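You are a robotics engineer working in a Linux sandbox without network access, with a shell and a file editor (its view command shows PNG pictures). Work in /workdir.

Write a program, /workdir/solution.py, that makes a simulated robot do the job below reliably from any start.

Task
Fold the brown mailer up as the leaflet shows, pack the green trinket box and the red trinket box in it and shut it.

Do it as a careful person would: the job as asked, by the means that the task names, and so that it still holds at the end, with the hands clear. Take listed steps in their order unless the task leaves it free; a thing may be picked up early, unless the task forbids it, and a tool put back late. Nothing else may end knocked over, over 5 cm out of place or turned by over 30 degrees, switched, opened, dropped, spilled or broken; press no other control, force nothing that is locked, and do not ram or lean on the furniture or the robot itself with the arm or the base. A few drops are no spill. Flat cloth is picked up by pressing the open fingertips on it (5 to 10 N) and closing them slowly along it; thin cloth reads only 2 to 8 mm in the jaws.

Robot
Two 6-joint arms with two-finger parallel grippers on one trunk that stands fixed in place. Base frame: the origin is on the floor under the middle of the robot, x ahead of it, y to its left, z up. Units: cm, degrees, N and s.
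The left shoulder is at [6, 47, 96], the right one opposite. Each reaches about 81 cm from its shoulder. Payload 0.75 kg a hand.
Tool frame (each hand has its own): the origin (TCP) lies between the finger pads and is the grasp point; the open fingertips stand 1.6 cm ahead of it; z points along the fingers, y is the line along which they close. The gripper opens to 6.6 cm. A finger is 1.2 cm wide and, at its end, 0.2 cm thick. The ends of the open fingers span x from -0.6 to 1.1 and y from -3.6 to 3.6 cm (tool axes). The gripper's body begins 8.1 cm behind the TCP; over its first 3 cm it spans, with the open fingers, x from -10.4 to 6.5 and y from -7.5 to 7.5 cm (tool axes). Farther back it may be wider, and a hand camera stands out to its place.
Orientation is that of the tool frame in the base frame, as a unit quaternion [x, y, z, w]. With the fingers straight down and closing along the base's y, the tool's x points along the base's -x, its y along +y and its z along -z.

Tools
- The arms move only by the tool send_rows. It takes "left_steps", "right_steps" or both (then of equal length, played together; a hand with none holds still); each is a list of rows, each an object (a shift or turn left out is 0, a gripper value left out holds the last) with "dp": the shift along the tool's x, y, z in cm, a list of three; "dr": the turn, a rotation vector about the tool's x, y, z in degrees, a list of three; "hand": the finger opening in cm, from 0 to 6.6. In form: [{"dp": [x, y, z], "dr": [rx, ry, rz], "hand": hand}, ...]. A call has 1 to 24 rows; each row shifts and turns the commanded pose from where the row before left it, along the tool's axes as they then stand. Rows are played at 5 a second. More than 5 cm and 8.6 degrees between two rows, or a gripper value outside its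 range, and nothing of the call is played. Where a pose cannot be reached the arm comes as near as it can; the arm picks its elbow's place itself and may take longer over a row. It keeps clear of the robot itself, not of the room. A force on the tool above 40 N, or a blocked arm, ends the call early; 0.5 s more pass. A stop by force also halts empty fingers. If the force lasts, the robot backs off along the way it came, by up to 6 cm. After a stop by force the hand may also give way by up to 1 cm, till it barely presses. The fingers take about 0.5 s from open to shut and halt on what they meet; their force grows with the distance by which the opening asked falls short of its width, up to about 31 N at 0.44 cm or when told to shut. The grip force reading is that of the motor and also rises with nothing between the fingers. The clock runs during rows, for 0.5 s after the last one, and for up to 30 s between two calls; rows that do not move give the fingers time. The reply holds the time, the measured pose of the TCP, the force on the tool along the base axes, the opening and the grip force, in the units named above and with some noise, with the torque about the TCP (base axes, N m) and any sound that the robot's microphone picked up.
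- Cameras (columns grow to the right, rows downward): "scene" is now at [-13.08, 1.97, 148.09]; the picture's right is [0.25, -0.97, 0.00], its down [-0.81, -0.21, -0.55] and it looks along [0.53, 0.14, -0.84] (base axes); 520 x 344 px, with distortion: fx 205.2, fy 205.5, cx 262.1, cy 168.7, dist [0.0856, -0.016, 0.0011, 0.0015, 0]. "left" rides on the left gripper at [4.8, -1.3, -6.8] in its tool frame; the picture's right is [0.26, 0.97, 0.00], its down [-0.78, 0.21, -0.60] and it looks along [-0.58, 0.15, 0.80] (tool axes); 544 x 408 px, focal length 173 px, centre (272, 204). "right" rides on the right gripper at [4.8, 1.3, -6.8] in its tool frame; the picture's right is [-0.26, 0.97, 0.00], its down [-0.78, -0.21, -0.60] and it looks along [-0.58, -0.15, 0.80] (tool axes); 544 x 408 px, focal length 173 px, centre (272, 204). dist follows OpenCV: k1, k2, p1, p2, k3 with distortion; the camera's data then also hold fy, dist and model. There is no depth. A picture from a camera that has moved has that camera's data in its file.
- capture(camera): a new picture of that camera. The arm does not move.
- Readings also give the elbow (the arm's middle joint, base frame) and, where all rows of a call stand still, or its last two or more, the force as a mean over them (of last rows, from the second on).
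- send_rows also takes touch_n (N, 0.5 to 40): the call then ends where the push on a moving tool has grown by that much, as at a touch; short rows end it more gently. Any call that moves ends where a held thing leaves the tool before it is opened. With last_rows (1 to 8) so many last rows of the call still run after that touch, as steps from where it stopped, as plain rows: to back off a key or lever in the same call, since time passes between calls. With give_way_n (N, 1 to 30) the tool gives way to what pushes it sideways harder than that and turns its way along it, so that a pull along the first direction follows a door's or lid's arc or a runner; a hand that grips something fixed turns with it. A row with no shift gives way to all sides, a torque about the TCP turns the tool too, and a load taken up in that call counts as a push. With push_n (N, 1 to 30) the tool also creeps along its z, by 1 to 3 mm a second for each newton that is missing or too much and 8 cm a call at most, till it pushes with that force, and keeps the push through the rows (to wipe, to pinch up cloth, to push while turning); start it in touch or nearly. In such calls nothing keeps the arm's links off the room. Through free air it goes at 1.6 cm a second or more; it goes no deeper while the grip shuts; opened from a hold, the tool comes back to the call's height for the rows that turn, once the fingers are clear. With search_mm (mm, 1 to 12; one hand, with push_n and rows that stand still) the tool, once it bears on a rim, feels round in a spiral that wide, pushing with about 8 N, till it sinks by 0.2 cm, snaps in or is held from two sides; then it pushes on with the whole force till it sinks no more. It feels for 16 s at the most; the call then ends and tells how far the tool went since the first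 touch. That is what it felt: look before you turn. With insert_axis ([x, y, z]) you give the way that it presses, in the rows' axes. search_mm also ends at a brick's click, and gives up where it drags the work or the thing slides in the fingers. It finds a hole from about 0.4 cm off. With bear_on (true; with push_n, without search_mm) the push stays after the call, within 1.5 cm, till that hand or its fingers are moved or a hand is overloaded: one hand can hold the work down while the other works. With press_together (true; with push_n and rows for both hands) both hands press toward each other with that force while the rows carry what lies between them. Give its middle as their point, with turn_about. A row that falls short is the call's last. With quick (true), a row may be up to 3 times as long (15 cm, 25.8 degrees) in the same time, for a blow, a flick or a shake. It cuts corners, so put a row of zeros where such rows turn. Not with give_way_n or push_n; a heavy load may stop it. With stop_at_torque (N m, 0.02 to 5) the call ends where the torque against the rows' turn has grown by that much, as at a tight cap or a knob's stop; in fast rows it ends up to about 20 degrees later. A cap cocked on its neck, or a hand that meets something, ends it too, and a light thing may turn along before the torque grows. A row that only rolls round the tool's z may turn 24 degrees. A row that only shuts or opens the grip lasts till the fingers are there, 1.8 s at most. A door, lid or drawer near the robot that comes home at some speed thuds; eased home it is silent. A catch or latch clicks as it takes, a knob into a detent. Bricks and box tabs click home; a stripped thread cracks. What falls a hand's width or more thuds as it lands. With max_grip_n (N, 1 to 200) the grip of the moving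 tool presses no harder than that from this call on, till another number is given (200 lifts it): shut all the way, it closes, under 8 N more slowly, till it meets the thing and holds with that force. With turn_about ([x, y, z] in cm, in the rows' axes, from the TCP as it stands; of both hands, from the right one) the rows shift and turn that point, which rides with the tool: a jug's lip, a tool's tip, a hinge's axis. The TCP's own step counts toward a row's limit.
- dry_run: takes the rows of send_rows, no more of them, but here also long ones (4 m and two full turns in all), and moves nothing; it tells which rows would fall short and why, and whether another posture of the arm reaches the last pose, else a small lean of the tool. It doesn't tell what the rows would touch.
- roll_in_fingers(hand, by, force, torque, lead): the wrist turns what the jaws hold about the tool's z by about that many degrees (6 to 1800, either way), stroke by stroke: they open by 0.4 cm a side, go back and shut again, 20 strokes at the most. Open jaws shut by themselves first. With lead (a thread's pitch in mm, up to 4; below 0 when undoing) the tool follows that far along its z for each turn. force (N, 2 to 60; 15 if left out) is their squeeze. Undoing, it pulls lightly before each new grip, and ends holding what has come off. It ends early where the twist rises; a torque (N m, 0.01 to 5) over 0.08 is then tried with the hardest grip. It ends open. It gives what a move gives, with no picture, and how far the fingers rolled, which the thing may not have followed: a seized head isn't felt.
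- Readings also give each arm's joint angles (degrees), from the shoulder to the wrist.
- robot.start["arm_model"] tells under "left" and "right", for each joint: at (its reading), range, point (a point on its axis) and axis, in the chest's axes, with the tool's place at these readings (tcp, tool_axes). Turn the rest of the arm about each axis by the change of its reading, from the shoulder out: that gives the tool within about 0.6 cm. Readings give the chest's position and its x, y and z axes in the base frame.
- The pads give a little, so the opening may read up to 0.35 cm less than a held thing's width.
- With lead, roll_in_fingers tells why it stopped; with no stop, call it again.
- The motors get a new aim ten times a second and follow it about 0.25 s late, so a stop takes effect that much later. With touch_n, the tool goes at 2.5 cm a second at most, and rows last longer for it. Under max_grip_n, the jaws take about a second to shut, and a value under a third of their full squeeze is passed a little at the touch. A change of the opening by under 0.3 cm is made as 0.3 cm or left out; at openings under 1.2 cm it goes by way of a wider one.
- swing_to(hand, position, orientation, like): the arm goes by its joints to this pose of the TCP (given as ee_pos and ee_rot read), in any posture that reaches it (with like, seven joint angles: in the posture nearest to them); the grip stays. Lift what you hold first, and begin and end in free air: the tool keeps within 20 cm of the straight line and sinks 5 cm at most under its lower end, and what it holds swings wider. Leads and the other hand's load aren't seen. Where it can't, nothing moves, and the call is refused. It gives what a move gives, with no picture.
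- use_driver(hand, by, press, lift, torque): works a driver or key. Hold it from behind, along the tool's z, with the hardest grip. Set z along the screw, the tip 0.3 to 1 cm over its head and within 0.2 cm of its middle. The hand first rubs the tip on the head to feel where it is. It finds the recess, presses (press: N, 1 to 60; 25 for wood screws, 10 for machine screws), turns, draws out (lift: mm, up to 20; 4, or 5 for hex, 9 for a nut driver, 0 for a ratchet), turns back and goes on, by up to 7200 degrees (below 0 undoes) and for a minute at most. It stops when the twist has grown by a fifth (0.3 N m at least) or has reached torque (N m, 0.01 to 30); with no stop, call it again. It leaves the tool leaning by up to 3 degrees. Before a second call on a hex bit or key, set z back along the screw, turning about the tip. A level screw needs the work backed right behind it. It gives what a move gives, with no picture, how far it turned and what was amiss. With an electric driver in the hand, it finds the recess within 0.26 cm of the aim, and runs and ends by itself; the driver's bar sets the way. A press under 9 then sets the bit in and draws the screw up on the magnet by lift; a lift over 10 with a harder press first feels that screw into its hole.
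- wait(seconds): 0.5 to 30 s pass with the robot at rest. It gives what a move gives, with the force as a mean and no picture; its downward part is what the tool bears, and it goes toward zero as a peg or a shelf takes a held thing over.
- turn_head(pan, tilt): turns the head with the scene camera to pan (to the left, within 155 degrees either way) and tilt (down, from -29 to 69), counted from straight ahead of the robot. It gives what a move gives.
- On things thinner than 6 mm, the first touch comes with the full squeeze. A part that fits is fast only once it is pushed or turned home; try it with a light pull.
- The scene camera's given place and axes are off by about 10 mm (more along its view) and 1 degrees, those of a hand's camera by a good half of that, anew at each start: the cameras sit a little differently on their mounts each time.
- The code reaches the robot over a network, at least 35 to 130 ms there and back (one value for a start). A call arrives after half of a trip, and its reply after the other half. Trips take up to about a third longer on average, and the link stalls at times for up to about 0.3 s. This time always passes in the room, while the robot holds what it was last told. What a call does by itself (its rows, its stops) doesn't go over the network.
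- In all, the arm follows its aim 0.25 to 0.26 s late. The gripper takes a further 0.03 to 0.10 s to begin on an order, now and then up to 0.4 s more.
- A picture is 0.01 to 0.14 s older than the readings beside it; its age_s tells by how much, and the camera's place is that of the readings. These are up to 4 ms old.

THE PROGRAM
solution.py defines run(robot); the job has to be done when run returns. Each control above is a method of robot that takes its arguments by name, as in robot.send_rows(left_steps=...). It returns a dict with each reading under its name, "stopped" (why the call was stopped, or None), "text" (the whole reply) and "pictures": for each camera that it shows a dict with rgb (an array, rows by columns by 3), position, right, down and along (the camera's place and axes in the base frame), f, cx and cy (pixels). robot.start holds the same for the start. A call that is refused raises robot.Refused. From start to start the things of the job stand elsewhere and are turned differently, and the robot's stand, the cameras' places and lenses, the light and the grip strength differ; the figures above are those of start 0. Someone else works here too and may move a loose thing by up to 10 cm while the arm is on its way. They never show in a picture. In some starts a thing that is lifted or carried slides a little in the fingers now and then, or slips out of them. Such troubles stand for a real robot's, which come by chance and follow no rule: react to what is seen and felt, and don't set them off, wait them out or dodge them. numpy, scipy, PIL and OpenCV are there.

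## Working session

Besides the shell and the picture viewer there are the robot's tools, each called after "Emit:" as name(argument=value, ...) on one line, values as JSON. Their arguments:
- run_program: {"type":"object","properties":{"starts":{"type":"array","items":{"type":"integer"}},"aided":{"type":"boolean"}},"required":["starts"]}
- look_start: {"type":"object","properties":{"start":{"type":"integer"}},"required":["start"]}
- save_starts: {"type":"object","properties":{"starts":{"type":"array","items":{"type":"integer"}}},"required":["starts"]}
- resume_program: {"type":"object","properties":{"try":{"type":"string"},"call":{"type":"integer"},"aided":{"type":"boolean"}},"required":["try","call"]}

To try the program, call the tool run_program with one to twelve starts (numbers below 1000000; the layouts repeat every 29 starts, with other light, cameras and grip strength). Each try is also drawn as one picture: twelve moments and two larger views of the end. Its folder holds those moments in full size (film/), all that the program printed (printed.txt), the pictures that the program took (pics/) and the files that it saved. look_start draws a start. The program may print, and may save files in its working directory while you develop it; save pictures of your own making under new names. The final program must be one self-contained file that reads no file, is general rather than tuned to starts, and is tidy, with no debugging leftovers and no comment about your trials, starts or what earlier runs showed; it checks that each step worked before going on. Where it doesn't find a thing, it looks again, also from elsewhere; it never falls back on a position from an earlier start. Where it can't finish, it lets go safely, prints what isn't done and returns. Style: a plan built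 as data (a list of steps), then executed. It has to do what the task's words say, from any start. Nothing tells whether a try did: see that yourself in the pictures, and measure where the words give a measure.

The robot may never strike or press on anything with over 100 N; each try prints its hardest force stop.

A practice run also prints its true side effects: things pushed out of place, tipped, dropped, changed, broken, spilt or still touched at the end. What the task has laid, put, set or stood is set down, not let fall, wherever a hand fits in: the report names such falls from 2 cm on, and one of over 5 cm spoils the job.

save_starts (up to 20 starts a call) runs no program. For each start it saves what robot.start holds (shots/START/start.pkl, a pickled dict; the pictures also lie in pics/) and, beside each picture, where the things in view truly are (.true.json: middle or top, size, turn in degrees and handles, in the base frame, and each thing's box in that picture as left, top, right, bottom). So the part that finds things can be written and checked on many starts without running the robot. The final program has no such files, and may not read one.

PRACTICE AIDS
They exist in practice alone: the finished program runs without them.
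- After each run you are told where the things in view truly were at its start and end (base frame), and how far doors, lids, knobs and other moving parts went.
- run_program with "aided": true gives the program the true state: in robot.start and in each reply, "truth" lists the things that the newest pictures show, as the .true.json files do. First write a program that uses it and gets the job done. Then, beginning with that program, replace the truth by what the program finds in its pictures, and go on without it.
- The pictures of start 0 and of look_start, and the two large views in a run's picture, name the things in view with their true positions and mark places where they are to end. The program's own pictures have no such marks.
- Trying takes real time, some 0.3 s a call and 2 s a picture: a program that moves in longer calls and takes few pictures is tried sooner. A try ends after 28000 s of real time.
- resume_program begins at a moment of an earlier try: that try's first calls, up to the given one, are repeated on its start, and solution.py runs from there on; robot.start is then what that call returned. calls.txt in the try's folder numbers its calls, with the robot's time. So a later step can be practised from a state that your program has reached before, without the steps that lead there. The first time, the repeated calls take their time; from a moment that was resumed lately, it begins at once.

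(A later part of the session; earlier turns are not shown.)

```bash
cd /workdir/v2; cat fold.py
```

```text
def curled(m, side, outer, rolled):
    """The mailer with a side flap's outer wall at one angle, and its two upper creases bent by rolled in all."""
    top = min(max(m[side + 't'], rolled / 2, rolled - 12), 95)
    return m.copy(**{side + 'o': outer, side + 't': top, side + 'i': rolled - top}, **{side + ear: max(m[side + ear], outer) for ear in ('fe', 'be')})
def inward(m, name): return m.R[:, 1] if name == 'F' else -hand_of(name) * m.R[:, 0]
def on_flap(name, r, along):
    """The point of the blank that lies r beyond a flap's crease."""
    return (along, -5.65 - r) if name == 'F' else (hand_of(name) * (r + (8.0 if name[-1] == 'e' else 14.3)), along)
def lying(m, name):
    """Whether a flap's edge is too near the table for a fingertip to get under it."""
    return m.at(name, *on_flap(name, FLAP, LIFT_SPOTS[name[-1]][0]))[2] < TABLE_Z + 1.1
def rolled_in(m, side): return m[side + 'o'] > 75 and m[side + 't'] + m[side + 'i'] > 160

FLAP = 5.31
LIFT_SPOTS = {'F': (-2.1, 2.1, -4.5, 4.5), 'e': (7.9,), 'i': (0.0, -0.8, 0.8)}
PRY_FORCE = {'F': 17, 'e': 7, 'i': 11}
CARRY_FORCE = {'F': 8, 'e': 6, 'i': 7.5}
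SIDE_CURL = (2, 3), (5, 8), (9, 13), (14, 21), (20, 30), (27, 36), (35, 41), (46, 46), (58, 51), (70, 56), (82, 62)
def hook_point(R, d, opening):
    """The lowest point on the inner edge of the fingertip that pushes along d, from between the fingertips."""
    return np.r_[(R @ [0, -np.sign(R[:, 1] @ d) * opening / 2, 0.1])[:2], lowest(R, opening)]
def lift_options(rig, m, name, top, flat):
    """The inner face of a finger takes a flap by its edge and carries it round: off the table if it lies flat, else to the angle top."""
    side, d, squeeze = name[0], inward(m, name), (PRY_FORCE if flat else CARRY_FORCE)[name[-1]]
    if name[-1] == 'i':
        hinges = side + 'o', side + 't', name
        shapes = [curled(m, side, outer, max(rolled, m[name] + m[side + 't'])) for outer, rolled in SIDE_CURL if m[side + 'o'] < outer <= (35 if flat else top)]
    else:
        hinges = name,; angles = (5, 11, 18, 27, 36, 44) if flat else [t for t in (20, 30, 42, 55, 70, 85, 100, 115, 130, 143, 155) if t < top - 4] + [top]
        shapes = [m.copy(**{name: t}) for t in angles if t > m[name] + 2]
    def make(R, y):
        finger = -np.sign(R[:, 1] @ d); edge = m.at(name, *on_flap(name, FLAP, y), -THICK / 2); lap = 0 if flat else min(1.3, edge[2] - TABLE_Z - 0.15)
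        grab = lambda shape: shape.at(name, *on_flap(name, FLAP, y), -THICK / 2) + lap * R[:, 2] / -R[2, 2] + 0.095 * lap * d
        wide = 6.0 if flat else 3.6; start = grab(m) - 0.5 * d - hook_point(R, d, wide) + (TABLE_Z - edge[2]) * flat * UP; touch = (*hinges, 'table')
        marks = [Mark(start - 0.3 * d - 2.5 * R[:, 2], R, wide, m), Mark(start, R, wide, m, touch)]; hook = hook_point(R, d, 3.6)
        for shape in shapes:
            slope = sum(shape[n] for n in hinges); radius = FLAP - lap - (1.0 if name == 'F' else 1.7) * ramp(slope, 75, 115) + lap * ramp(slope, 75, 115)
            along = shape.at(name, *on_flap(name, 0, y)) - shape.at(name, *on_flap(name, 1, y))
            p = bearing(shape, name, *on_flap(name, radius, y), R, 3.6, finger) if slope > 68 and not flat else grab(shape) - hook
            force = bending_force(m, shape, hinges, shape.at(name, *on_flap(name, FLAP if slope < 68 else radius, y)))
            force += along * max(0, squeeze - force @ d) * (ramp(slope, 75, 30) if flat else ramp(slope, 70, 10))
            marks.append(Mark(p, R, 3.6, shape, touch, wrench(force, hook)))
        return marks
    leans = (0, 5, -5, 10, -10) if flat else (0, 10, -10, 20, -20, 28, -28)
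    for (k, y), a, lean, more, flip in itertools.product(enumerate(LIFT_SPOTS[name[-1]][:2 if flat else 4]), rig.arms, leans, (0, 4) if name == 'F' else (0,), (1, -1)):
        R = rot(lean * d) @ rot(-((5.5 if flat else 12) + more) * np.cross(UP, d)) @ frame(-UP, y=d * flip)
        yield option(0.2 * k + (lean / (8 if flat else 20)) ** 2 + more / 3, a, make, R, y)
def far_wall_holds(m, side):
    """Holds on the finished wall opposite to a side, or on the floor near it."""
    away = -hand_of(side); return holds(m, [(0.1 * abs(y), away * 7.9, y) for y in (0, -2)] + [(0.3, away * x, -0.5) for x in (0, 3)])
def plan_lift(rig, w, name, top):
    m, away, flat = w.m, -hand_of(name), lying(w.m, name)
    if name == 'F': holders = holds(m, [(0.1 * y, 0, y) for y in (1.5, 4)] if flat else [(0.2 * abs(x), x, 1.5) for x in (-6.5, -4, -2, 0, 2, 4, 6.5)])
    elif name[-1] == 'e': holders = holds(m, [(0.05 * x + 0.1 * (8 - y), away * x, y) for x in (1, 4, 6.5) for y in (8, 4)])
    elif rolled_in(m, 'lr'[away > 0]): holders = far_wall_holds(m, name)
    else: holders = holds(m, [(0.1 * (x + 3), away * x, y) for x in (-1, 1, 3) for y in (-1.5, 0.5)], [(0.6 + 0.1 * x, away * x) for x in (2.2, 4)])
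    return choose_pair(rig, w, lift_options(rig, m, name, top, flat), holders)
def tip_height(a):
    p, R = a.pose(); return p[2] + lowest(R, round(a.opening, 1))
def find_edge(rig, a, b, mark, d, squeeze):
    """Set a fingertip on the table outside the card's edge and close it against that, keeping it down on the table. Returns how far the hand is off its plan."""
    rig.move(a, [(mark.p + 0.6 * UP, mark.R)], speed=1.0); rig.settle(a); rig.move(a, [(mark.p - 0.25 * UP, mark.R, None, -UP)], speed=0.3); trace(rig, a, 'land')
    p, R = a.pose(); table, down = tip_height(a), 3.5; rig.press(a, -down * UP)
    for force, opening in ((2, 5.2), (3, 4.4), (3, 3.6), (4, 2.8), ((squeeze + 4) / 2, 0), (squeeze, 0)):
        above = tip_height(a) - table; down += min(3, 25 * max(0, above - 0.03)); p[2] = table - lowest(R, round(max(opening, a.opening - 0.8), 1))
        rig.play({a: rig.rows(a, [(p, R, opening, force * d - down * UP)]), b: [braced(b, force * d)]}, max_grip_n=max(1.5, force / 2)); trace(rig, a, 'close %.2f %.1f' % (tip_height(a) - table, down))
        if a.opening < 1.2: raise Trouble('the finger missed the edge')
    return min(0.2, table - TABLE_Z) * UP + ((p - mark.p) @ d + 0.7) * d
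def pry(rig, a, b, marks, d, squeeze):
    """The gripper's own force limit keeps the finger against the card's edge while the arm lifts it."""
    shift = find_edge(rig, a, b, marks[1], d, squeeze)
    rig.move(a, [(k.p + shift, k.R, None, k.load) for k in marks[2:]], speed=0.5); trace(rig, a, 'pry', True)
    k = marks[-1]; lag = k.p[2] + shift[2] - a.pose()[0][2]
    if lag > 0.4: rig.move(a, [(k.p + shift + lag * UP, k.R, None, k.load)], speed=0.5); trace(rig, a, 'more', True)
    p, R = a.pose(); a.goal = a.q.copy()
    rig.play({a: rig.rows(a, [(p, R, min(6.6, a.opening + 0.6)), (p - 1.2 * d, R), (p - 1.2 * d + 3 * UP, R)], 1.5), b: [braced(b, 0 * d)]}, max_grip_n=200)
def crease_hard(rig, a, mark, d):
    """Bear down on the front wall, which its flat ears hold up, till the fingertip is as low as the mark."""
    load = 20
    for _ in range(6):
        rig.press(a, load * (0.25 * d - UP)); trace(rig, a, 'hard', True); load = min(32, load + 0.6 * (27 - np.linalg.norm(a.force)))
        if a.pose()[0][2] < mark.p[2] + 0.1: break
    a.goal = a.q.copy()
def lift(rig, w, stroke, name, top):
    a, b, d, flat = stroke.arm, stroke.hold.arm, inward(w.m, name), lying(w.m, name); hold_down(rig, w, stroke.hold, 24)
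    marks = beside(rig, w, stroke, lambda m: lift_options(rig, m, name, top, flat)); start = marks[1]
    if flat: pry(rig, a, b, marks, d, PRY_FORCE[name[-1]])
    else:
        rig.move(a, [start], speed=1.0); rig.settle(a); first = Mark(start.p + 0.55 * d, start.R, start.opening, w.m, (), marks[2].load * [1, 1, 0, 0, 0, 0])
        follow(rig, a, [first] + [k for k in marks[2:] if k.m['F'] < 150], 5, holder=b)
        if name == 'F': crease_hard(rig, a, marks[-1], d)
        ease_back(rig, a, [k for k in marks[2:] if k.m[name[0] + 'o' if name[-1] == 'i' else name] > springs_to(top) - 14], b); withdraw(rig, a, -d, -d + 5 * UP)
    let_go(rig, stroke.hold)

def round_options(rig, m, name, spot, shapes, turns, leans, steepest=0.45):
    """The shut fingers take a small flap round by its outer face. turns: (cost, function from first tool axes and shape to tool axes)."""
    rest = m[name]; normals = np.array([shape.axes(name)[:, 2] for shape in shapes]); ends = [0, len(shapes) // 2, -1]
    def make(first, turn):
        marks = []
        for shape, normal in zip(shapes, normals):
            R = turn(first, shape); touch = (name, PANELS[name][0]) if shape[name] > 150 else (name,)
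            marks.append(Mark(bearing(shape, name, *spot, R), R, 0, shape, touch, normal * moment(name, shape[name], rest) / 3.55))
        start, R = marks[0].p - 0.75 * normals[0], marks[0].R
        return [Mark(start - 3.8 * R[:, 2], R, 0, m), Mark(start, R, 0, m)] + marks
    for lean, R in attitudes(leans, 30, 20):
        R = m.R @ R
        for cost, turn in turns if -R[:, 2] @ normals[0] < steepest else ():
            axes = [turn(R, shapes[i]) for i in ends]; against = max(-A[:, 2] @ normals[i] for A, i in zip(axes, ends))
            for a in rig.arms if against < steepest else ():
                effort = reach_cost(a, shapes[0].at(name, *spot), axes[0])
                if effort < 3: effort = max(effort, reach_cost(a, shapes[-1].at(name, *spot), axes[-1]))
                if effort < 3: yield option(cost + (lean / 68) ** 2 + 3 * max(0, against) ** 2, a, make, R, turn, counted=effort)
def angles_to(rest, top, step): return np.linspace(rest, top, max(1, math.ceil((top - rest) / step)) + 1)
def ear_options(rig, m, ear):
    front, sx, fast = ear[1] == 'f', hand_of(ear), bool(held_fast(m)); wall = lambda t: {'F': max(86, m['F'])} if front else {'B': m['B'] + (min(m['B'], 18) - m['B']) * ramp(t, 100, 175) * (not fast)}
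    shapes = [m.copy(**{ear: t}, **wall(t)) for t in angles_to(m[ear], 158 if fast and not front else 174, 18)]
    turns = [(swing / 150, lambda R, shape, swing=swing: Rz(-sx * swing * ramp(shape[ear], 45, 174)) @ R) for swing in ((0,) if front else (0, 25, 50))]
    return round_options(rig, m, ear, (sx * 11.7, -8.1) if front else (sx * 11.9, 9.2), shapes, turns, (0, 14, 28, 42, 54) if front else (20, 28, 36, 44, 52, 60), 0.45 if front else 0.64)
def plan_ear(rig, w, ear):
    away = -hand_of(ear)
    if ear[1] == 'f': holders = holds(w.m, wall=[(0.1 * x, away * x) for x in (2.2, 4.2, 6)])
    elif held_fast(w.m): holders = far_wall_holds(w.m, ear)
    else: holders = holds(w.m, [(0.08 * abs(x - 1), away * x, y) for x in (-1, 2, 5) for y in (-2, 1)])
    return choose_pair(rig, w, ear_options(rig, w.m, ear), holders)
def push_round(rig, w, stroke, name, options, force):
    a, b = stroke.arm, stroke.hold.arm; hold_down(rig, w, stroke.hold, force); marks = beside(rig, w, stroke, options)
    rig.move(a, [marks[1]], speed=1.5); follow(rig, a, marks[2:], 5, holder=b)
    ease_back(rig, a, [k for k in marks[2:] if k.m[name] > 68], b); withdraw(rig, a, -5 * a.pose()[1][:, 2]); let_go(rig, stroke.hold)
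def fold_ear(rig, w, stroke, ear): push_round(rig, w, stroke, ear, lambda m: ear_options(rig, m, ear), 22)

def back_options(a, m, ear, helped=False):
    """The jaws take a back ear as a handle, swing the back wall up by it and press the ear down on the floor. helped: the other hand holds the floor."""
    spot = hand_of(ear) * 11.2, 7.5; rest = m['B']; touch = (ear, ear[0] + 'fe', 'floor', ear[0] + 'o', 'table')
    def make(first, last, flip):
        marks = []
        for t in angles_to(rest, 92, 13):
            shape = m.copy(B=t, **{ear: 82}); p = shape.at(ear, *spot); _, y, z = (p - shape.at('B', 0, 5.65)) @ m.R; need = moment('B', t, rest)
            R = m.R @ rot([last + (first - last) * (92 - t) / 92, 0, 0]) @ frame(-UP, y=[flip, 0, 0])
            push = np.clip((need + 18 * y) / z, 0, 8); force = np.array([0, -push, -(18 if push else need / -y)])
            if helped: force = np.array([0, -z, y]) * need / (y * y + z * z)
            marks.append(Mark(p, R, 0.3, shape.copy(B=min(t, 88)), touch, m.R @ force if t < 91 else -(15 if helped else 24) * UP, not helped))
        k, turn = marks[-1], rot(-9 * m.R[:, 0]); p, R = m.at(ear, *spot), marks[0].R
        if not helped: marks.append(Mark(k.p + (turn - np.eye(3)) @ m.R @ [0, -3.2, 1.5] - 0.2 * m.R[:, 1], turn @ k.R, 0.3, k.m.copy(B=85), touch))
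        return [Mark(p - 3.5 * R[:, 2], R, 3.5, m, alone=not helped), Mark(p, R, 3.5, m, touch, alone=not helped)] + marks
    for first, last, flip in itertools.product((-30, -20, -10, 0), (12, 16, 20, 24, 28, 35), (1, -1)):
        yield option(((last - 20) / 20) ** 2 + ((first + 30) / 30) ** 2, a, make, first, last, flip)
def first_back_options(rig, m): return [o for a in rig.arms for o in back_options(a, m, 'lbe', True)]
def plan_back(rig, w):
    return choose_pair(rig, w, first_back_options(rig, w.m), holds(w.m, [(0.1 * x, x, y) for x in (0, 3, 6.5) for y in (-2, 0)]))
def take_back(rig, a, marks, holder=None):
    take(rig, a, marks[1]); trace(rig, a, 'grip', True)
    if a.opening < 0.08: raise Trouble('the jaws missed the ear')
    follow(rig, a, gripping(marks[2:]), 6, holder=holder); bear_down(rig, a, 24)
def raise_back(rig, w, stroke):
    a, b = stroke.arm, stroke.hold.arm; hold_down(rig, w, stroke.hold, 24); marks = beside(rig, w, stroke, lambda m: first_back_options(rig, m))
    take_back(rig, a, marks, b); ease_back(rig, a, gripping([k for k in marks[2:] if k.m['B'] > 42]), b); release(rig, a, 3.0, 4); let_go(rig, stroke.hold)

ROLL = (92, 80, 1), (92, 90, 1), (92, 102, 1), (92, 116, 0.75), (91, 134, 0.55), (90, 150, 0.4), (90, 180, 0.19)
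FORWARD_LEANS = (0, 0), (7, 7), (-6, 3), (12, 12), (0, 18), (9, 18), (18, 18), (12, 24), (24, 24)
def roll_options(rig, m, side):
    """One fingertip rolls the inner wall over the ears while the other finger backs the outer wall. A flap that is curled already is first raised by that other finger."""
    sx, outer, inner = hand_of(side), side + 'o', side + 'i'; d = inward(m, inner); hinges = outer, side + 't', inner; outer0, rolled0 = m[outer], m[side + 't'] + m[inner]; touch = (*hinges, side + 'fe', side + 'be')
    raising = [curled(m, side, max(angle, outer0), rolled0) for angle in (0, 65, 80, 92) if rolled0 > 66]
    stages = [] if raising else [(outer0, rolled0, 1), (0.6 * outer0 + 28, 0.6 * rolled0 + 22, 1), (72, 55, 1), (84, 68, 1)]
    stages += [stage for stage in ROLL if stage[1] > min(rolled0 - 8, 140)]; shapes = [curled(m, side, max(angle, outer0), max(rolled, rolled0)) for angle, rolled, _ in stages]
    def make(out, first, last, y, flip):
        marks = []; axes = lambda lean: m.R @ rot([0, sx * lean, 0]) @ rot([first + (last - first) * min(1, len(marks) / 5), 0, 0]) @ frame(-UP, y=[flip, 0, 0]); finger = np.sign(axes(0)[:, 1] @ d)
        for shape in raising:
            R = axes(33); force = shape.axes(outer)[:, 2] * moment(outer, shape[outer], outer0) / 4.5
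            marks.append(Mark(bearing(shape, outer, sx * 12.8, y, R, 6.3, -finger), R, 6.3, shape, touch, wrench(force, -R[:, 1] * finger * 3.15)))
        for shape, (_, rolled, share) in zip(shapes, stages):
            lean = out * share; R = axes(lean); p = bearing(shape, inner, sx * 17.9, y, R, 0.0, finger); span = min(6.5, (p - shape.at(outer, sx * 12.5, 0, -THICK / 2)) @ d / cosd(lean))
            backed = rolled > 75 and p[2] - span * sind(lean) < TABLE_Z + 4.95; span = span if backed else 6.3; tip = R[:, 1] * finger * span / 2
            force = (bending_force(m, shape, hinges, p) + 3 * d * backed) * ramp(rolled, 180, 135)
            marks.append(Mark(p - tip, R, max(span, 1.2), shape, touch, wrench(force, tip)))
        k = marks[0]; start = k.p - (0.5 * m.axes(outer)[:, 2] if raising else m.axes(inner)[:, 2] * [1, 1, 0] + 0.3 * d)
        return [Mark(start - (5 if raising else 3.5) * k.R[:, 2], k.R, k.opening, m), Mark(start, k.R, k.opening, m, touch[:3] * bool(raising))] + marks
    for a, out, (first, last), y, flip in itertools.product(rig.arms, (19, 24), FORWARD_LEANS, (0.0, -1.5), (1, -1)):
        yield option((last / 28) ** 2 + (last - first) / 60 + 0.1 * abs(y) + (24 - out) / 15, a, make, out, first, last, y, flip)
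def plan_roll(rig, w, side):
    m, far = w.m, 'lr'[side == 'l']
    if rolled_in(m, far): return choose_pair(rig, w, roll_options(rig, m, side), holds(m, [(0.1 * abs(y), hand_of(far) * 7.9, y) for y in (0, -2)]))
    return choose_pair(rig, w, roll_options(rig, m.copy(B=88, **{far + 'be': 90}), side), lambda a, stroke: back_options(a, m, far + 'be'), least=-0.7)
def squeeze_home(rig, a, mark, axis):
    """The jaws squeeze the double wall and rock. Leaning out lets the tabs creep over the floor; leaning in draws them down into their slots, till they click."""
    p, heard = np.r_[mark.p[:2], a.pose()[0][2]], rig.clicks; rig.move(a, [(p, mark.R, 0)], max_grip_n=200); rig.grip(a, 0); trace(rig, a, 'squeeze', True)
    for swing in (8, 8, 12, 8):
        if a.opening > 2.6: raise Trouble('the inner wall is caught')
        for lean, down, squeeze in ((swing, 2, 200 if a.opening > 1.1 else 2.5), (swing, 2, 200), (-3, 11, 200)):
            rig.move(a, [(p, rot(lean * axis) @ mark.R, None, -down * UP)], turn=2.5, max_grip_n=squeeze); trace(rig, a, 'rock %d' % lean, True)
        rig.move(a, [(p, rot(lean * axis) @ mark.R)])
        if rig.clicks > heard: break
def turn_ear_in(rig, b, m, ear):
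    """Turn a held ear a little past square, so that it comes to rest clear of the outer wall."""
    (p, R), crease, turn = b.pose(), m.at(ear, hand_of(ear) * 8.0, 8.0), Rz(-hand_of(ear) * 14); b.goal = b.q.copy()
    rig.move(b, [(p, R, None, -4 * UP), (crease + turn @ (p - crease), turn @ R, None, -4 * UP)], turn=4); trace(rig, b, 'turn', True)
def roll_side(rig, w, stroke, side):
    a, hold = stroke.arm, stroke.hold; b, by_ear = hold.arm, len(hold.marks) > 3; w.pressed[side] = w.clicks[side] = 0
    if by_ear:
        begin(rig, w, hold); take_back(rig, b, hold.marks[:-1]); (p, R), (pressed, eased) = b.pose(), hold.marks[-2:]
        rig.move(b, [(p + eased.p - pressed.p + 0.2 * w.m.R[:, 1], eased.R @ pressed.R.T @ R, None, -7 * UP)], speed=0.3); w.m['B'] = 87; trace(rig, b, 'hold', True)
    else: hold_down(rig, w, hold, 18)
    marks = beside(rig, w, stroke, lambda m: roll_options(rig, m.copy(B=max(m['B'], 87)), side)); rig.move(a, [marks[1]], speed=1.5)
    extra = follow(rig, a, marks[2:6], 3, holder=b, max_grip_n=200); follow(rig, a, marks[6:-1], 5, extra, holder=b)
    squeeze_home(rig, a, marks[-1], hand_of(side) * w.m.R[:, 1]); release(rig, a, 3.2, 6.5); trace(rig, a, 'open', True)
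    if by_ear: turn_ear_in(rig, b, w.m, 'lr'[side == 'l'] + 'be'); release(rig, b, 2.5, 6)
    else: let_go(rig, hold)
SEAT_SPOTS = 0, -2.5, 2
def plan_seat(rig, w, side):
    spots = [(0, hand_of(side) * 7.8, SEAT_SPOTS[w.pressed[side] % 3]), (1, hand_of(side) * 7.8, -1)]
    return choose(w, [o for a in rig.arms for o in finger_holds(a, w.m, cloud_of(w.m), spots)])
def seat(rig, w, stroke, side):
    """The shut fingers press the top of a rolled wall down till its tabs click."""
    hold_down(rig, w, stroke, min(32, 22 + 7 * w.pressed[side])); trace(rig, stroke.arm, 'seat', True); let_go(rig, stroke); w.pressed[side] += 1
def seated(w, side): return w.pressed[side] >= (1 if w.clicks[side] else len(SEAT_SPOTS) + 1)
```

```bash
cd /workdir/v2; cat plan.py steps.py main.py
```

```text
LIMITS = np.array([[-170, 170], [-100, 68], [10, 170], [-171, 171], [12, 122], [-171, 171]])
def _skin():
    g = np.mgrid[-20:20:0.9, -11:27:0.9].reshape(2, -1).T; k = LABELS[((g[:, 1] + 13) * 20).astype(int), ((g[:, 0] + 21) * 20).astype(int)]
    half = len(RIM) // 2
    return np.vstack([np.c_[g, 0 * k][k >= 0], RIM[:half] * [1, 1, 0]]), np.r_[k[k >= 0], RIM_OWNER[:half]]
SKIN, SKIN_OWNER = _skin()
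def skin(m):
    R, t = m.frames()[:2]; return np.einsum('nij,nj->ni', R[SKIN_OWNER], SKIN) + t[SKIN_OWNER]
BODY = np.array([[-0.5, 0, -10.35, 1.8, 7.5, 1.1], [-5.3, 0, -13.1, 5.9, 2.3, 2.2], [3.4, 0, -9.9, 2.6, 2.4, 1.0], [-1, 0, -20, 3.4, 3.8, 5.0]])
BODY_POINTS = np.vstack([b[:3] + b[3:] * np.stack(np.meshgrid(*[np.linspace(-1, 1, int(h / 1.6) + 2) for h in b[3:]]), -1).reshape(-1, 3) for b in BODY])
@functools.lru_cache(None)
def finger_points(opening, step=0.25):
    s = np.r_[np.arange(-0.1, 3, step), np.arange(3, 7.6, 2 * step)]
    return np.vstack([np.c_[x, b * (opening / 2 + y), -s] for x in (np.minimum(0.5 + 0.26 * s, 2.2), -np.minimum(0.5 + 0.4 * s, 3.0)) for b in (1, -1) for y in (0.095 * s, np.minimum(0.22 + 0.43 * s, 2.5))])
def hand_gaps(X, opening):
    """Distances of points (in the tool's axes, from between the fingertips) to the fingers and to the hand's body."""
    u, s, big = abs(X[:, 1]) - opening / 2, -X[:, 2], np.maximum; t = np.minimum(s, 6.3); x = abs(X[:, 0] + 0.07 * t) - 0.5 - 0.33 * t
    finger = big(big(big(0.095 * s - u, (u - 0.22 - 0.43 * s) * 0.92), big(u - 2.5, x * 0.95)), big(-0.1 - s, s - 9.3))
    return finger, functools.reduce(np.minimum, [box_gap(X - b[:3], b[3:]) for b in BODY])
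def box_gap(X, half):
    d = abs(X) - half; return np.maximum(np.maximum(d[:, 0], d[:, 1]), d[:, 2])
class Posture:
    """The room that an arm takes up: points of its fingers, of its hand's body and of its forearm's middle line."""
    def __init__(s, a, q, opening):
        p, s.R, _, pivots = chain(a.h, q + a.zero); s.p = p + s.R @ a.tip + a.base; s.q, s.opening, s.held = q, opening, a.held
        s.fingers = s.p + finger_points(round(opening, 1), 0.5) @ s.R.T; s.body = s.p + BODY_POINTS @ s.R.T
        s.forearm = pivots[2] + (pivots[3] - pivots[2]) * np.linspace(0, 1, 13)[:, None]
    def near(s, X):
        """Which of the points are near the hand, and their distances to its fingers and to its body."""
        X = (X - s.p) @ s.R; close = box_gap(X - [-2, 0, -12], np.array([14.5, 13.5, 17])) < 0
        return close, *hand_gaps(X[close], s.opening)
    def apart(s, taken, least=-np.inf):
        """By how much the arm is clearer than it has to be of the room that the other one takes."""
        hand, forearm = taken; _, fingers, body = s.near(hand); gap = min(body.min(initial=9) - 1.7, fingers.min(initial=9) - 1.0)
        if gap < least: return gap
        return min(gap, np.min(hand_gaps((forearm - s.p) @ s.R, s.opening)) - 6.0, cdist(np.vstack(taken), s.forearm[4::2]).min() - 6.0)
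def thinned(X, size): return X[np.unique(np.round(X / size), axis=0, return_index=True)[1]]
def sweep(postures):
    """The room that an arm takes up in several postures: points of the hand and of the forearm."""
    return thinned(np.vstack([x for p in postures for x in (p.fingers, p.body)]), 1.2), thinned(np.vstack([p.forearm for p in postures]), 2.0)
def standing(a): return sweep([Posture(a, a.q, a.opening)])

class World:
    """The mailer, the table's edge, and the other things as boxes (centre, axes, half size)."""
    def __init__(s, m):
        s.m = m; s.edge = None; s.pressed, s.clicks = collections.Counter(), collections.Counter(); s.packed = set(); s.stage = s.board_home = None; s.parked = False; s.tries = collections.Counter(); s.things = {'platform': (np.array([0, 0, 74.0]), np.eye(3), np.array([18.8, 70, 9.3]))}
    def having(s, m):
        other = copy.copy(s); other.m = m; return other
    def gaps(s, posture, cloud, touch):
        fingers, body = posture.fingers, posture.body
        yield min(body[:, 2].min() - TABLE_Z - 1.2, 9 if 'table' in touch else fingers[:, 2].min() - TABLE_Z - 0.2)
        close, finger_gap, body_gap = posture.near(cloud[0]); allowed = np.array([n in touch for n in NAMES])
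        yield min(body_gap.min(initial=9) - 0.7, finger_gap[~allowed[cloud[1][close]]].min(initial=9) - 0.4)
        yield cdist(cloud[0][cloud[0][:, 2] > posture.forearm[:, 2].min() - 7], posture.forearm[5:]).min(initial=9) - 5.4
        for name, (centre, axes, half) in s.things.items():
            yield min(box_gap((body - centre) @ axes, half).min() - 1.0, box_gap((posture.forearm - centre) @ axes, half).min() - 5.0,
                      9 if name in touch else box_gap((fingers - centre) @ axes, half).min() - 0.6)
        if posture.held:
            centre, axes, half = posture.held; yield min(box_gap(((cloud[0] - posture.p) @ posture.R - centre) @ axes, half).min(), posture.p[2] - TABLE_Z - 4.0) - 0.5
    def room(s, posture, cloud=None, touch=(), other=None, least=-np.inf):
        """By how much the arm is clearer than it has to be. touch: what the fingers may meet."""
        room = posture.apart(other, least) if other else 9.0
        for gap in s.gaps(posture, cloud or cloud_of(s.m), touch):
            if room < least: break
            room = min(room, gap)
        return room

class Mark:
    """A pose on a stroke, with the mailer's shape there, what the fingers may touch and how they push. alone: the other hand isn't there yet."""
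    def __init__(s, p, R, opening, m, touch=(), load=None, alone=False):
        s.p, s.R, s.opening, s.m, s.touch, s.load, s.alone = p, R, opening, m, touch, np.zeros(3) if load is None else load, alone
    def __iter__(s): return iter((s.p, s.R, s.opening, s.load))
def cloud_of(m):
    """Points all over the mailer, and the panel that each belongs to."""
    if isinstance(m, tuple): return m
    if 'cloud' not in m.memo(): m.known['cloud'] = skin(m), SKIN_OWNER
    return m.known['cloud']
def joined(shapes):
    X, owner = map(np.concatenate, zip(*map(cloud_of, shapes))); ix = np.unique(np.c_[np.round(X / 0.6), owner], axis=0, return_index=True)[1]
    return X[ix], owner[ix]
def strain(q):
    """How awkward a posture is: stretched, near a joint's stop or near the wrist's dead point."""
    return (max(0, 45 - q[2]) / 20) ** 2 + (max(0, 30 - q[4]) / 14) ** 2 + (max(0, q[1] - 58) / 9) ** 2 + (max(0, abs(q[5]) - 140) / 40) ** 2 + (max(0, q[2] - 140) / 15) ** 2
def allowed(q, slack=0.0): return q is not None and (q > LIMITS[:, 0] - slack).all() and (q < LIMITS[:, 1] + slack).all()
def reach_cost(a, p, R):
    q = a.solve(p, R); return strain(q) if allowed(q, 6) else np.inf
def tightness(gap): return 2.5 * max(0, 1 - gap) ** 2

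class Stroke:
    """A way for one arm through some marks. It may come with the stroke by which the other arm holds the mailer."""
    def __init__(s, arm, marks, postures, cost, gap):
        s.arm, s.marks, s.postures, s.cost, s.gap, s.hold = arm, marks, postures, cost, gap, None
    def taken(s): return sweep([p for p, k in zip(s.postures, s.marks) if not k.alone])
def joints_for(a, marks):
    out = []
    for k in marks:
        q = a.solve(k.p, k.R)
        if not allowed(q) or (out and abs(q - out[-1]).max() > 100): return None
        out.append(q)
    return out
def strokes(w, options, other=None, least=-0.25, limit=9.0):
    """The strokes that are within reach and clear, cheapest first. options: (cost, arm, function that gives the marks, the strain in that cost)."""
    ready = []
    for n, (cost, a, make, counted) in enumerate(sorted(options, key=lambda option: option[0])):
        while ready and ready[0][0] <= cost: yield heapq.heappop(ready)[2]
        if cost > limit: break
        marks = make(); joints = joints_for(a, marks)
        if joints is None: continue
        cost += max(map(strain, joints)) - counted; gap, postures = 1.0, []
        for k, q in list(zip(marks, joints))[::-1]:
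            postures.insert(0, Posture(a, q, k.opening)); gap = min(gap, w.room(postures[0], cloud_of(k.m), k.touch, None if k.alone else other, least))
            if gap < least: break
        else:
            cost += tightness(gap); heapq.heappush(ready, (cost, n, Stroke(a, marks, postures, cost, gap)))
    yield from (stroke for cost, _, stroke in sorted(ready) if cost <= limit)
def choose(w, options, **limits):
    for stroke in strokes(w, options, **limits): return stroke
    raise NoRoom('there is no room for the hand')
def choose_beside(rig, w, a, options):
    """The stroke for one hand while the other one stays where it is."""
    return choose(w, [o for o in options if o[1] is a], other=standing(rig.other(a)), least=-0.9, limit=16)
def choose_pair(rig, w, options, holders, in_step=False, least=-0.25):
    """A stroke for one hand, and one by which the other hand holds the mailer. holders(arm, stroke) gives the options for that."""
    best, cost, pools = None, 12.0, {}
    for stroke in itertools.islice(strokes(w, options, limit=8), 30):
        if stroke.cost + 0.3 > cost: break
        b = rig.other(stroke.arm)
        if b not in pools: pools[b] = itertools.tee(itertools.islice(strokes(w, holders(b, stroke), limit=5), 200), 1)[0]
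        for hold in copy.copy(pools[b]):
            if stroke.cost + hold.cost > cost - 0.1: break
            gap = 1.0
            for i, (k, posture) in enumerate(zip(hold.marks[::-1], hold.postures[::-1])):
                if gap > least and not k.alone: gap = min(gap, posture.apart(sweep([stroke.postures[-1 - i]]) if in_step else stroke.taken, least))
            total = stroke.cost + hold.cost + tightness(gap - least - 0.25)
            if gap > least and total < cost: best, stroke.hold, cost = stroke, hold, total
    if best is None: raise NoRoom('there is no room for both hands')
    best.cost = cost
    return best
@functools.lru_cache(None)
def attitudes(leans, turn, around=30):
    """Tool axes that point down with these leans, in all directions and spun about the fingers."""
    return [(lean, rot(lean * np.array([cosd(az), sind(az), 0])) @ np.diag([-1.0, 1, -1]) @ Rz(spin))
            for lean in leans for az in range(0, 360 if lean else 1, around) for spin in range(0, 360, turn)]

def raised(a, q, height, radius=99.0):
    """The posture with the fingertips at least that high, and the wrist no farther out than radius."""
    p, R = a.pose(q); p = p + max(0, TABLE_Z + height - p[2]) * UP; wrist = p - R[:, 2] * (HAND + 1.5) - SH[a.h]
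    r = math.hypot(*wrist[:2]); p[:2] -= wrist[:2] / r * max(0, r - min(radius, math.sqrt(max(58.5 ** 2 - wrist[2] ** 2, 100))))
    up = a.solve(p, R)
    return up if allowed(up, 2) and abs(up - q).max() < 110 else q
def route(w, a, q1, opening, other, margin):
    """Postures that lead from the arm's goal to q1 through free air."""
    q0, best = a.goal, (-np.inf, None)
    room = lambda q: min(w.room(Posture(a, q, o), other=other) for o in {round(opening, 1), round(a.opening, 1)})
    ends = [(a.pose(q)[0], room(q)) for q in (q0, q1)]
    for h0, h1, radius in [(0, 0, 99)] + [(h, k, r) for r in (99, 40, 28) for h, k in ((10, 10), (17, 17), (26, 0), (0, 26), (26, 26), (32, 32))]:
        via = [q0, raised(a, q0, h0), raised(a, q0, h0, radius), raised(a, q1, h1, radius), raised(a, q1, h1), q1]; worst = np.inf
        for u, v in zip(via, via[1:]):
            n = int(abs((v - u) * [1, 1, 0.9, 0.4, 0.45, 0.25]).max() / 1.6)
            for t in np.arange(1, n + 1) / max(n, 1):
                if worst < best[0]: break
                q = u + (v - u) * t; p = a.pose(q)[0]
                worst = min(worst, room(q) - min([margin] + [gap - 0.3 + 0.2 * np.linalg.norm(p - end) for end, gap in ends]))
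        if worst > best[0]: best = worst, [v for u, v in zip(via, via[1:]) if abs(v - u).max() > 0.01]
        if worst >= 0: break
    if best[0] < 0.1 - margin: raise NoWay('there is no free way for the %s arm' % a.h)
    return best[1]
def travel(rig, w, a, q1, opening=None, margin=1.5):
    """Take the arm through free air to the posture q1."""
    rows, q0 = [], a.goal; a.planted = False
    for q in route(w, a, q1, a.opening if opening is None else opening, standing(rig.other(a)), margin):
        rows += [(v, None, np.zeros(3)) for v in rig.blend(a, q0, q)]; q0 = q
    rows += [(q1, None, np.zeros(3))]; rows[len(rows) // 2] = (rows[len(rows) // 2][0], opening, np.zeros(3))
    rig.play({a: rows})

Step = collections.namedtuple('Step', 'what stage plan action subject result done')
def side_steps(side, word, stage):
    flap = side + 'o', side + 't', side + 'i'; shape = lambda *angles, **more: dict(zip(flap, angles), **more)
    return [Step('lift the %s side flap off the table' % word, stage, plan_lift, lift, (flap[2], 82), shape(5, 20, 4), lambda w: not lying(w.m, flap[2]) or rolled_in(w.m, side)),
            Step('raise the %s outer wall' % word, stage, plan_lift, lift, (flap[2], 82), shape(35, 30, 5), lambda w: w.m[flap[0]] > 27),
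            Step('roll the %s inner wall over the ears' % word, stage, plan_roll, roll_side, (side,), shape(90, 90, 90, F=89, B=88), lambda w: rolled_in(w.m, side)),
            Step('press the %s wall home' % word, stage, plan_seat, seat, (side,), shape(90, 90, 90), lambda w: seated(w, side))]
def ear_step(ear, words, **more):
    return Step('fold the %s ear in' % words, 'walls', plan_ear, fold_ear, (ear,), {ear: 90, **more}, lambda w: w.m[ear] > (74 if ear[1] == 'f' else 79) or w.m[ear[0] + 'o'] > 24)
def wing_step(wing, word):
    return Step('fold the %s lid wing' % word, 'box', plan_wing, fold_wing, (wing,), {wing: 89}, lambda w: w.m[wing] > 80 or w.m['L'] > 68)
PLAN = [Step('draw the board aside', None, None, park, (), {}, lambda w: w.parked or w.tries['draw the board aside'] > 2),
        Step('lift the front wall off the table', 'blank', plan_lift, lift, ('F', 162), dict(F=13), lambda w: not lying(w.m, 'F')),
        Step('raise the front wall', 'blank', plan_lift, lift, ('F', 162), dict(F=85, lfe=-36, rfe=-36), lambda w: w.m['F'] > 62),
        Step('lift a back ear as a handle', 'blank', plan_lift, lift, ('lbe', 172), dict(lbe=13), lambda w: not lying(w.m, 'lbe') or w.m['B'] > 15),
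        Step('crease that ear', 'blank', plan_lift, lift, ('lbe', 172), dict(lbe=88), lambda w: w.m['lbe'] > 72 or w.m['B'] > 15),
        Step('raise the back wall', 'blank', plan_back, raise_back, (), dict(B=45), lambda w: w.m['B'] > 36 or w.m['rbe'] > 45),
        ear_step('rbe', 'right back', B=35), ear_step('rfe', 'right front', F=85), ear_step('lfe', 'left front', F=85),
        *side_steps('r', 'right', 'walls'), ear_step('lbe', 'left back'), *side_steps('l', 'left', 'box'),
        *[Step('pack the %s trinket box' % which, 'box', None, pack, (), {}, lambda w, n=n: len(w.packed) >= n) for n, which in ((1, 'first'), (2, 'second'))],
        wing_step('lw', 'left'), wing_step('rw', 'right'),
        Step('fold the tuck flap', 'box', plan_tuck, fold_tuck, (), dict(T=36), lambda w: w.m['T'] > 22 or w.m['L'] > 68),
        Step('tuck the lid in', 'box', plan_lid, shut_lid, (), dict(L=90, T=89), lambda w: w.m['L'] > 68),
        Step('press the lid shut', 'box', plan_press, press_lid, (), dict(L=91, T=89), lambda w: w.m['L'] > 82),
        Step('put the board back', 'box', None, put_back, (), {}, lambda w: w.board_home and board_is_back(w))]

def recover(rig, w):
    """Stop pushing, let go of the mailer and draw the hands back from it."""
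    near = [a for a in rig.arms if np.linalg.norm(cloud_of(w.m)[0] - a.pose()[0], axis=1).min() < 7 or w.room(Posture(a, a.q, a.opening)) < 1.0]
    for a in rig.arms: a.gripping, a.held = False, None
    with contextlib.suppress(Trouble):
        if near: rig.play({a: [(a.q, min(6.6, a.opening + 1.5) if a.opening > 0.1 else None, np.zeros(3))] * 3 for a in near}, max_grip_n=200)
    for a in near:
        with contextlib.suppress(Trouble): withdraw(rig, a, -6 * a.pose()[1][:, 2])
def attempt(rig, w, step, ahead, settled):
    """One go at a step, or at sliding the mailer to where the steps ahead can be done. Returns whether the step itself was tried."""
    if not settled:
        path = better_place(rig, w, ahead)
        if path:
            slide(rig, w, path); return False
    stroke = step.plan(rig, w, *step.subject) if step.plan else None
    if stroke: describe(w, stroke)
    heard = rig.clicks
    try: step.action(rig, w, stroke, *step.subject)
    finally: w.clicks[step.subject[0] if step.subject else None] += rig.clicks - heard
    w.m = w.m.copy(**step.result)
    return True
def execute(rig, w, plan):
    while True:
        todo = [step for step in plan if not step.done(w)]
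        if not todo: return
        step = todo[0]; checkpoint(rig, w); log('##', step.what, BASE[0] + len(LOG) - 1); before = w.m; settled = w.stage == step.stage; w.tries[step.what] += settled or 0.4
        if w.tries[step.what] > 9: raise Trouble('could not ' + step.what)
        try:
            if attempt(rig, w, step, [later for later in todo if later.stage == step.stage], settled): w.stage = step.stage
        except NoRoom as trouble:
            log('  NOROOM', trouble); w.stage = None; recover(rig, w)
        except Trouble as trouble:
            log('  TROUBLE', trouble); recover(rig, w)
        look(rig, w, {name: (before[name], angle) for name, angle in step.result.items()})
        if stop_here(step, w): checkpoint(rig, w); return
def run(robot):
    resumed(robot); rig, w = Rig(robot), World(Mailer([40, 10, TABLE_Z + THICK / 2], np.eye(3)))
    try:
        if not restore(rig, w): survey(rig, w); look(rig, w, {})
        execute(rig, w, PLAN)
    except (Trouble, Lost) as trouble: log('GIVE UP', trouble)
    except Exception: log(traceback.format_exc())
    finally: save_log()
```

```bash
cd /workdir; cat /tmp/pr.py; ls runs | tail -30; python3 /tmp/pr.py 056 'front wall off' 2>/dev/null | cut -c1-260 | head -40
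```

```text
import sys,re,glob
for d in sorted(glob.glob('/workdir/runs/%s*'%sys.argv[1])):
    on=False
    print('---',d[-12:])
    for l in open(d+'/out.txt'):
        l=re.sub(' +',' ',l.strip())
        if l.startswith('##'): on=sys.argv[2] in l; row=[]
        if not on: continue
        if l.startswith('plan'): pl=' '.join(l.split()[1:2]+l.split()[6:12])
        if l.startswith('close'): last=l
        if l.startswith('land'): land=re.search(r'e\[.*?\]',l)[0]
        if re.match('pry|more',l): row.append(re.sub(r'^\w+ \w+ \[.*?\] ','',l))
        if l.startswith('TROUBLE'): row.append(l[:30])
        if l.startswith('=>') and row: print(pl,land,'|',re.sub(r'^close','',last)[:75] if 'last' in dir() else '','||',' ; '.join(row)[:130],l.split('|')[0]); row=[]
054_start13
054_start3
054_start5
054_start6
054_start8
055_start13
056_start1
056_start10
056_start12
056_start15
056_start19
056_start2
056_start21
056_start27
056_start5
056_start7
057_start5
058_start2
059_start27
060_start27
061_start1
061_start12
061_start14
061_start17
061_start2
061_start20
061_start23
061_start26
061_start3
061_start8
--- s/056_start1
left z[0.0 0.2 -1.0] x[-1.0 0.0 0.0] e[1 1 4] |  0.05 6.6 l133 [-4.4 -8.6 0.7] e[0 -1 1] F[0 -10 4] o4.6 g4 || TROUBLE a pose is out of reach => 
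left z[0.0 0.2 -1.0] x[-1.0 0.0 0.0] e[0 1 4] |  -0.01 6.0 l174 [-2.3 -8.5 0.6] e[-1 0 1] F[-1 -16 6] o4.7 g7 || TROUBLE stopped in row 4 (righ => 
left z[0.0 0.2 -1.0] x[-1.0 0.0 0.0] e[0 1 3] |  -0.04 9.1 l211 [-2.3 -8.5 0.5] e[-1 -1 0] F[-1 -14 2] o4.5 g6 |41.3 14.7 - || e[-9 15 4] F[-1 -1 -2] o2.2 g0 |41.7 14.8 -97 => 
left z[0.0 0.2 -1.0] x[-1.0 0.0 0.0] e[0 1 3] |  -0.00 4.6 l249 [-2.8 -8.1 0.6] e[-6 3 1] F[-2 -13 1] o4.6 g5 |42.1 14.9 -9 || e[-10 12 2] F[-1 0 -2] o1.7 g0 |42.2 14.9 -100 => 
left z[0.0 0.2 -1.0] x[1.0 0.0 0.0] e[1 1 3] |  0.02 7.3 l283 [-2.2 -8.6 0.6] e[-1 -2 1] F[-2 -15 3] o4.5 g6 |42.4 15.2 -1 || e[-7 11 3] F[0 -1 -3] o1.6 g1 |42.8 15.2 -103 => 
left z[0.0 0.2 -1.0] x[-1.0 0.0 0.0] e[-1 0 3] |  -0.03 6.0 l312 [-2.3 -8.7 0.5] e[0 -2 0] F[1 -14 6] o4.1 g7 |42.9 15.3 -10 || e[-7 10 4] F[-1 -1 -3] o1.4 g0 |43.2 15.3 -106 => 
left z[0.0 0.2 -1.0] x[-1.0 0.0 0.0] e[0 0 3] |  0.04 9.4 l344 [-2.4 -8.7 0.5] e[-2 -2 1] F[0 -12 3] o3.8 g6 |43.5 15.5 -10 || e[-6 9 4] F[-1 0 -3] o1.3 g0 |43.7 15.4 -108 => 
left z[0.0 0.2 -1.0] x[-1.0 0.0 0.0] e[1 0 3] |  0.02 6.7 l377 [-2.3 -8.7 0.5] e[-2 -2 0] F[-2 -13 3] o4.0 g5 |43.9 15.6 -1 || e[-8 7 2] F[0 -1 -3] o1.3 g0 |44.1 15.6 -110 => 
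--- /056_start10
right z[0.0 0.2 -1.0] x[1.0 0.0 0.0] e[-1 2 3] |  -0.03 3.5 r135 [2.2 -8.4 0.5] e[1 -1 0] F[1 -16 4] o5.1 g8 || e[27 26 1] F[6 -6 0] o3.8 g0 F=11 => F=11 
right z[0.0 0.2 -1.0] x[-1.0 0.0 0.0] e[-1 1 3] |  0.05 5.3 r173 [2.5 -8.4 0.6] e[4 0 1] F[2 -14 4] o4.8 g7 || e[7 6 0] F[3 -9 -1] o3.6 g1 F=62 => F=29 
--- /056_start12
right z[0.0 0.2 -1.0] x[-1.0 0.0 0.0] e[-1 0 3] |  -0.02 4.3 r133 [2.5 -8.5 0.5] e[4 0 0] F[3 -16 1] o5.1 g6 || e[30 24 3] F[7 -6 2] o3.3 g0 => 
right z[0.0 0.2 -1.0] x[-1.0 0.0 0.0] e[-1 1 3] |  0.09 3.5 r171 [2.5 -8.5 0.6] e[4 -1 1] F[5 -19 1] o4.9 g6 || e[28 24 3] F[6 -7 2] o2.7 g0 |41.9 9.9 -68 => 
right z[0.0 0.2 -1.0] x[-1.0 0.0 0.0] e[-2 1 3] |  -0.04 6.5 r210 [2.2 -8.6 0.5] e[2 -2 0] F[2 -16 5] o4.6 g6 || e[27 25 1] F[6 -7 1] o3.3 g0 F=10 => F=10 
right z[0.0 0.2 -1.0] x[1.0 0.0 0.0] e[-1 0 3] |  -0.01 5.3 r250 [2.3 -8.4 0.5] e[3 0 0] F[4 -19 5] o4.6 g6 || e[10 7 -3] F[3 -9 1] o3.4 g2 F=62 => F=29 
--- /056_start15
right z[0.0 0.2 -1.0] x[1.0 0.0 0.0] e[0 -2 2] |  0.04 5.4 r136 [2.4 -8.9 0.5] e[3 -2 1] F[-2 -13 4] o4.0 g7 || e[2 -7 -6] F[6 -16 2] o4.0 g5 F=35 ; e[26 23 -1] F[-1 1 -2] o2.0 g0 F=11 => F=11 
right z[0.0 0.2 -1.0] x[1.0 0.0 0.0] e[0 -1 2] |  0.03 3.5 r171 [2.3 -8.5 0.5] e[2 0 1] F[3 -18 2] o4.4 g7 || e[5 5 -4] F[3 -8 2] o2.9 g2 F=60 => F=28 
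--- /056_start19
right z[0.0 0.2 -1.0] x[1.0 0.0 0.0] e[-1 1 3] |  -0.04 4.6 r136 [2.2 -8.7 0.5] e[2 -3 0] F[-1 -14 2] o4.3 g7 || e[27 25 2] F[7 -6 1] o2.3 g0 => 
right z[0.0 0.2 -1.0] x[1.0 0.0 0.0] e[-3 1 3] |  0.02 4.4 r170 [2.2 -8.4 0.5] e[2 0 1] F[1 -17 -1] o5.0 g6 || e[26 26 2] F[5 -6 1] o3.7 g0 F=9 => F=9 
right z[0.0 0.2 -1.0] x[1.0 0.0 0.0] e[0 1 2] |  -0.02 5.1 r202 [2.5 -8.4 0.5] e[3 0 0] F[1 -15 4] o4.8 g6 || e[3 4 0] F[0 -8 2] o3.9 g3 F=56 => F=26 
--- s/056_start2
right z[0.0 0.2 -1.0] x[1.0 0.0 0.0] e[0 -1 2] |  0.03 3.8 r127 [2.4 -8.9 0.4] e[1 -3 1] F[6 -17 0] o4.0 g7 || e[23 32 -2] F[1 0 -1] o2.6 g0 F=8 => F=8 
right z[0.0 0.2 -1.0] x[1.0 0.0 0.0] e[1 0 2] |  0.07 5.0 r162 [2.4 -8.6 0.5] e[1 -1 1] F[1 -15 3] o4.3 g6 || e[10 15 -1] F[1 -6 -1] o2.4 g2 F=75 => F=36 
--- /056_start21
right z[0.0 0.2 -1.0] x[1.0 0.0 0.0] e[-1 1 3] |  -0.00 5.6 r95 [-2.3 -8.7 0.5] e[1 -3 0] F[1 -15 2] o4.5 g6 || e[-1 -8 -8] F[2 -16 2] o4.5 g5 F=34 ; e[7 7 4] F[-1 2 -1] o3.1 g0 F=13 => F=13 
--- /056_start27
right z[0.0 0.2 -1.0] x[1.0 0.0 0.0] e[1 0 2] |  0.06 5.6 r133 [2.5 -8.6 0.5] e[3 -1 1] F[5 -18 2] o4.5 g6 || e[26 27 2] F[4 -5 0] o1.1 g0 => 
right z[0.0 0.2 -1.0] x[1.0 0.0 0.0] e[-1 1 2] |  0.04 5.2 r166 [2.3 -8.5 0.5] e[2 0 1] F[5 -18 3] o4.8 g6 || e[26 26 1] F[6 -7 2] o3.2 g0 => 
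right z[0.0 0.2 -1.0] x[-1.0 0.0 0.0] e[1 2 2] |  0.05 3.9 r202 [2.5 -8.4 0.5] e[2 -1 1] F[5 -18 1] o4.9 g6 || e[2 -3 -3] F[7 -15 4] o4.8 g5 F=41 => F=17 
--- s/056_start5
right z[0.0 0.2 -1.0] x[-1.0 0.0 0.0] e[-2 0 4] |  -0.08 3.5 r185 [2.3 -8.8 0.5] e[3 -3 -1] F[-1 -14 0] o4.4 g6 || e[26 19 2] F[5 -8 0] o1.9 g0 => 
right z[0.0 0.2 -1.0] x[-1.0 0.0 0.0] e[2 -1 2] |  -0.01 4.3 r227 [2.6 -8.9 0.4] e[2 -3 0] F[4 -20 2] o4.0 g6 || e[4 -4 0] F[5 -14 6] o3.8 g6 F=44 => F=18 
--- s/056_start7
right z[0.0 0.2 -1.0] x[-1.0 0.0 0.0] e[0 -1 2] |  0.03 5.7 r128 [2.1 -8.8 0.4] e[0 -2 1] F[1 -16 2] o4.0 g6 || e[22 21 1] F[5 -6 2] o2.2 g0 F=6 |38.9 9.2 -69 => F=6 
right z[0.0 0.2 -1.0] x[-1.0 0.0 0.0] e[0 -1 2] |  0.01 5.7 r168 [2.3 -8.6 0.4] e[1 -1 1] F[-3 -13 2] o4.3 g6 || e[3 0 -2] F[1 -11 1] o3.4 g2 F=52 => F=24 
```

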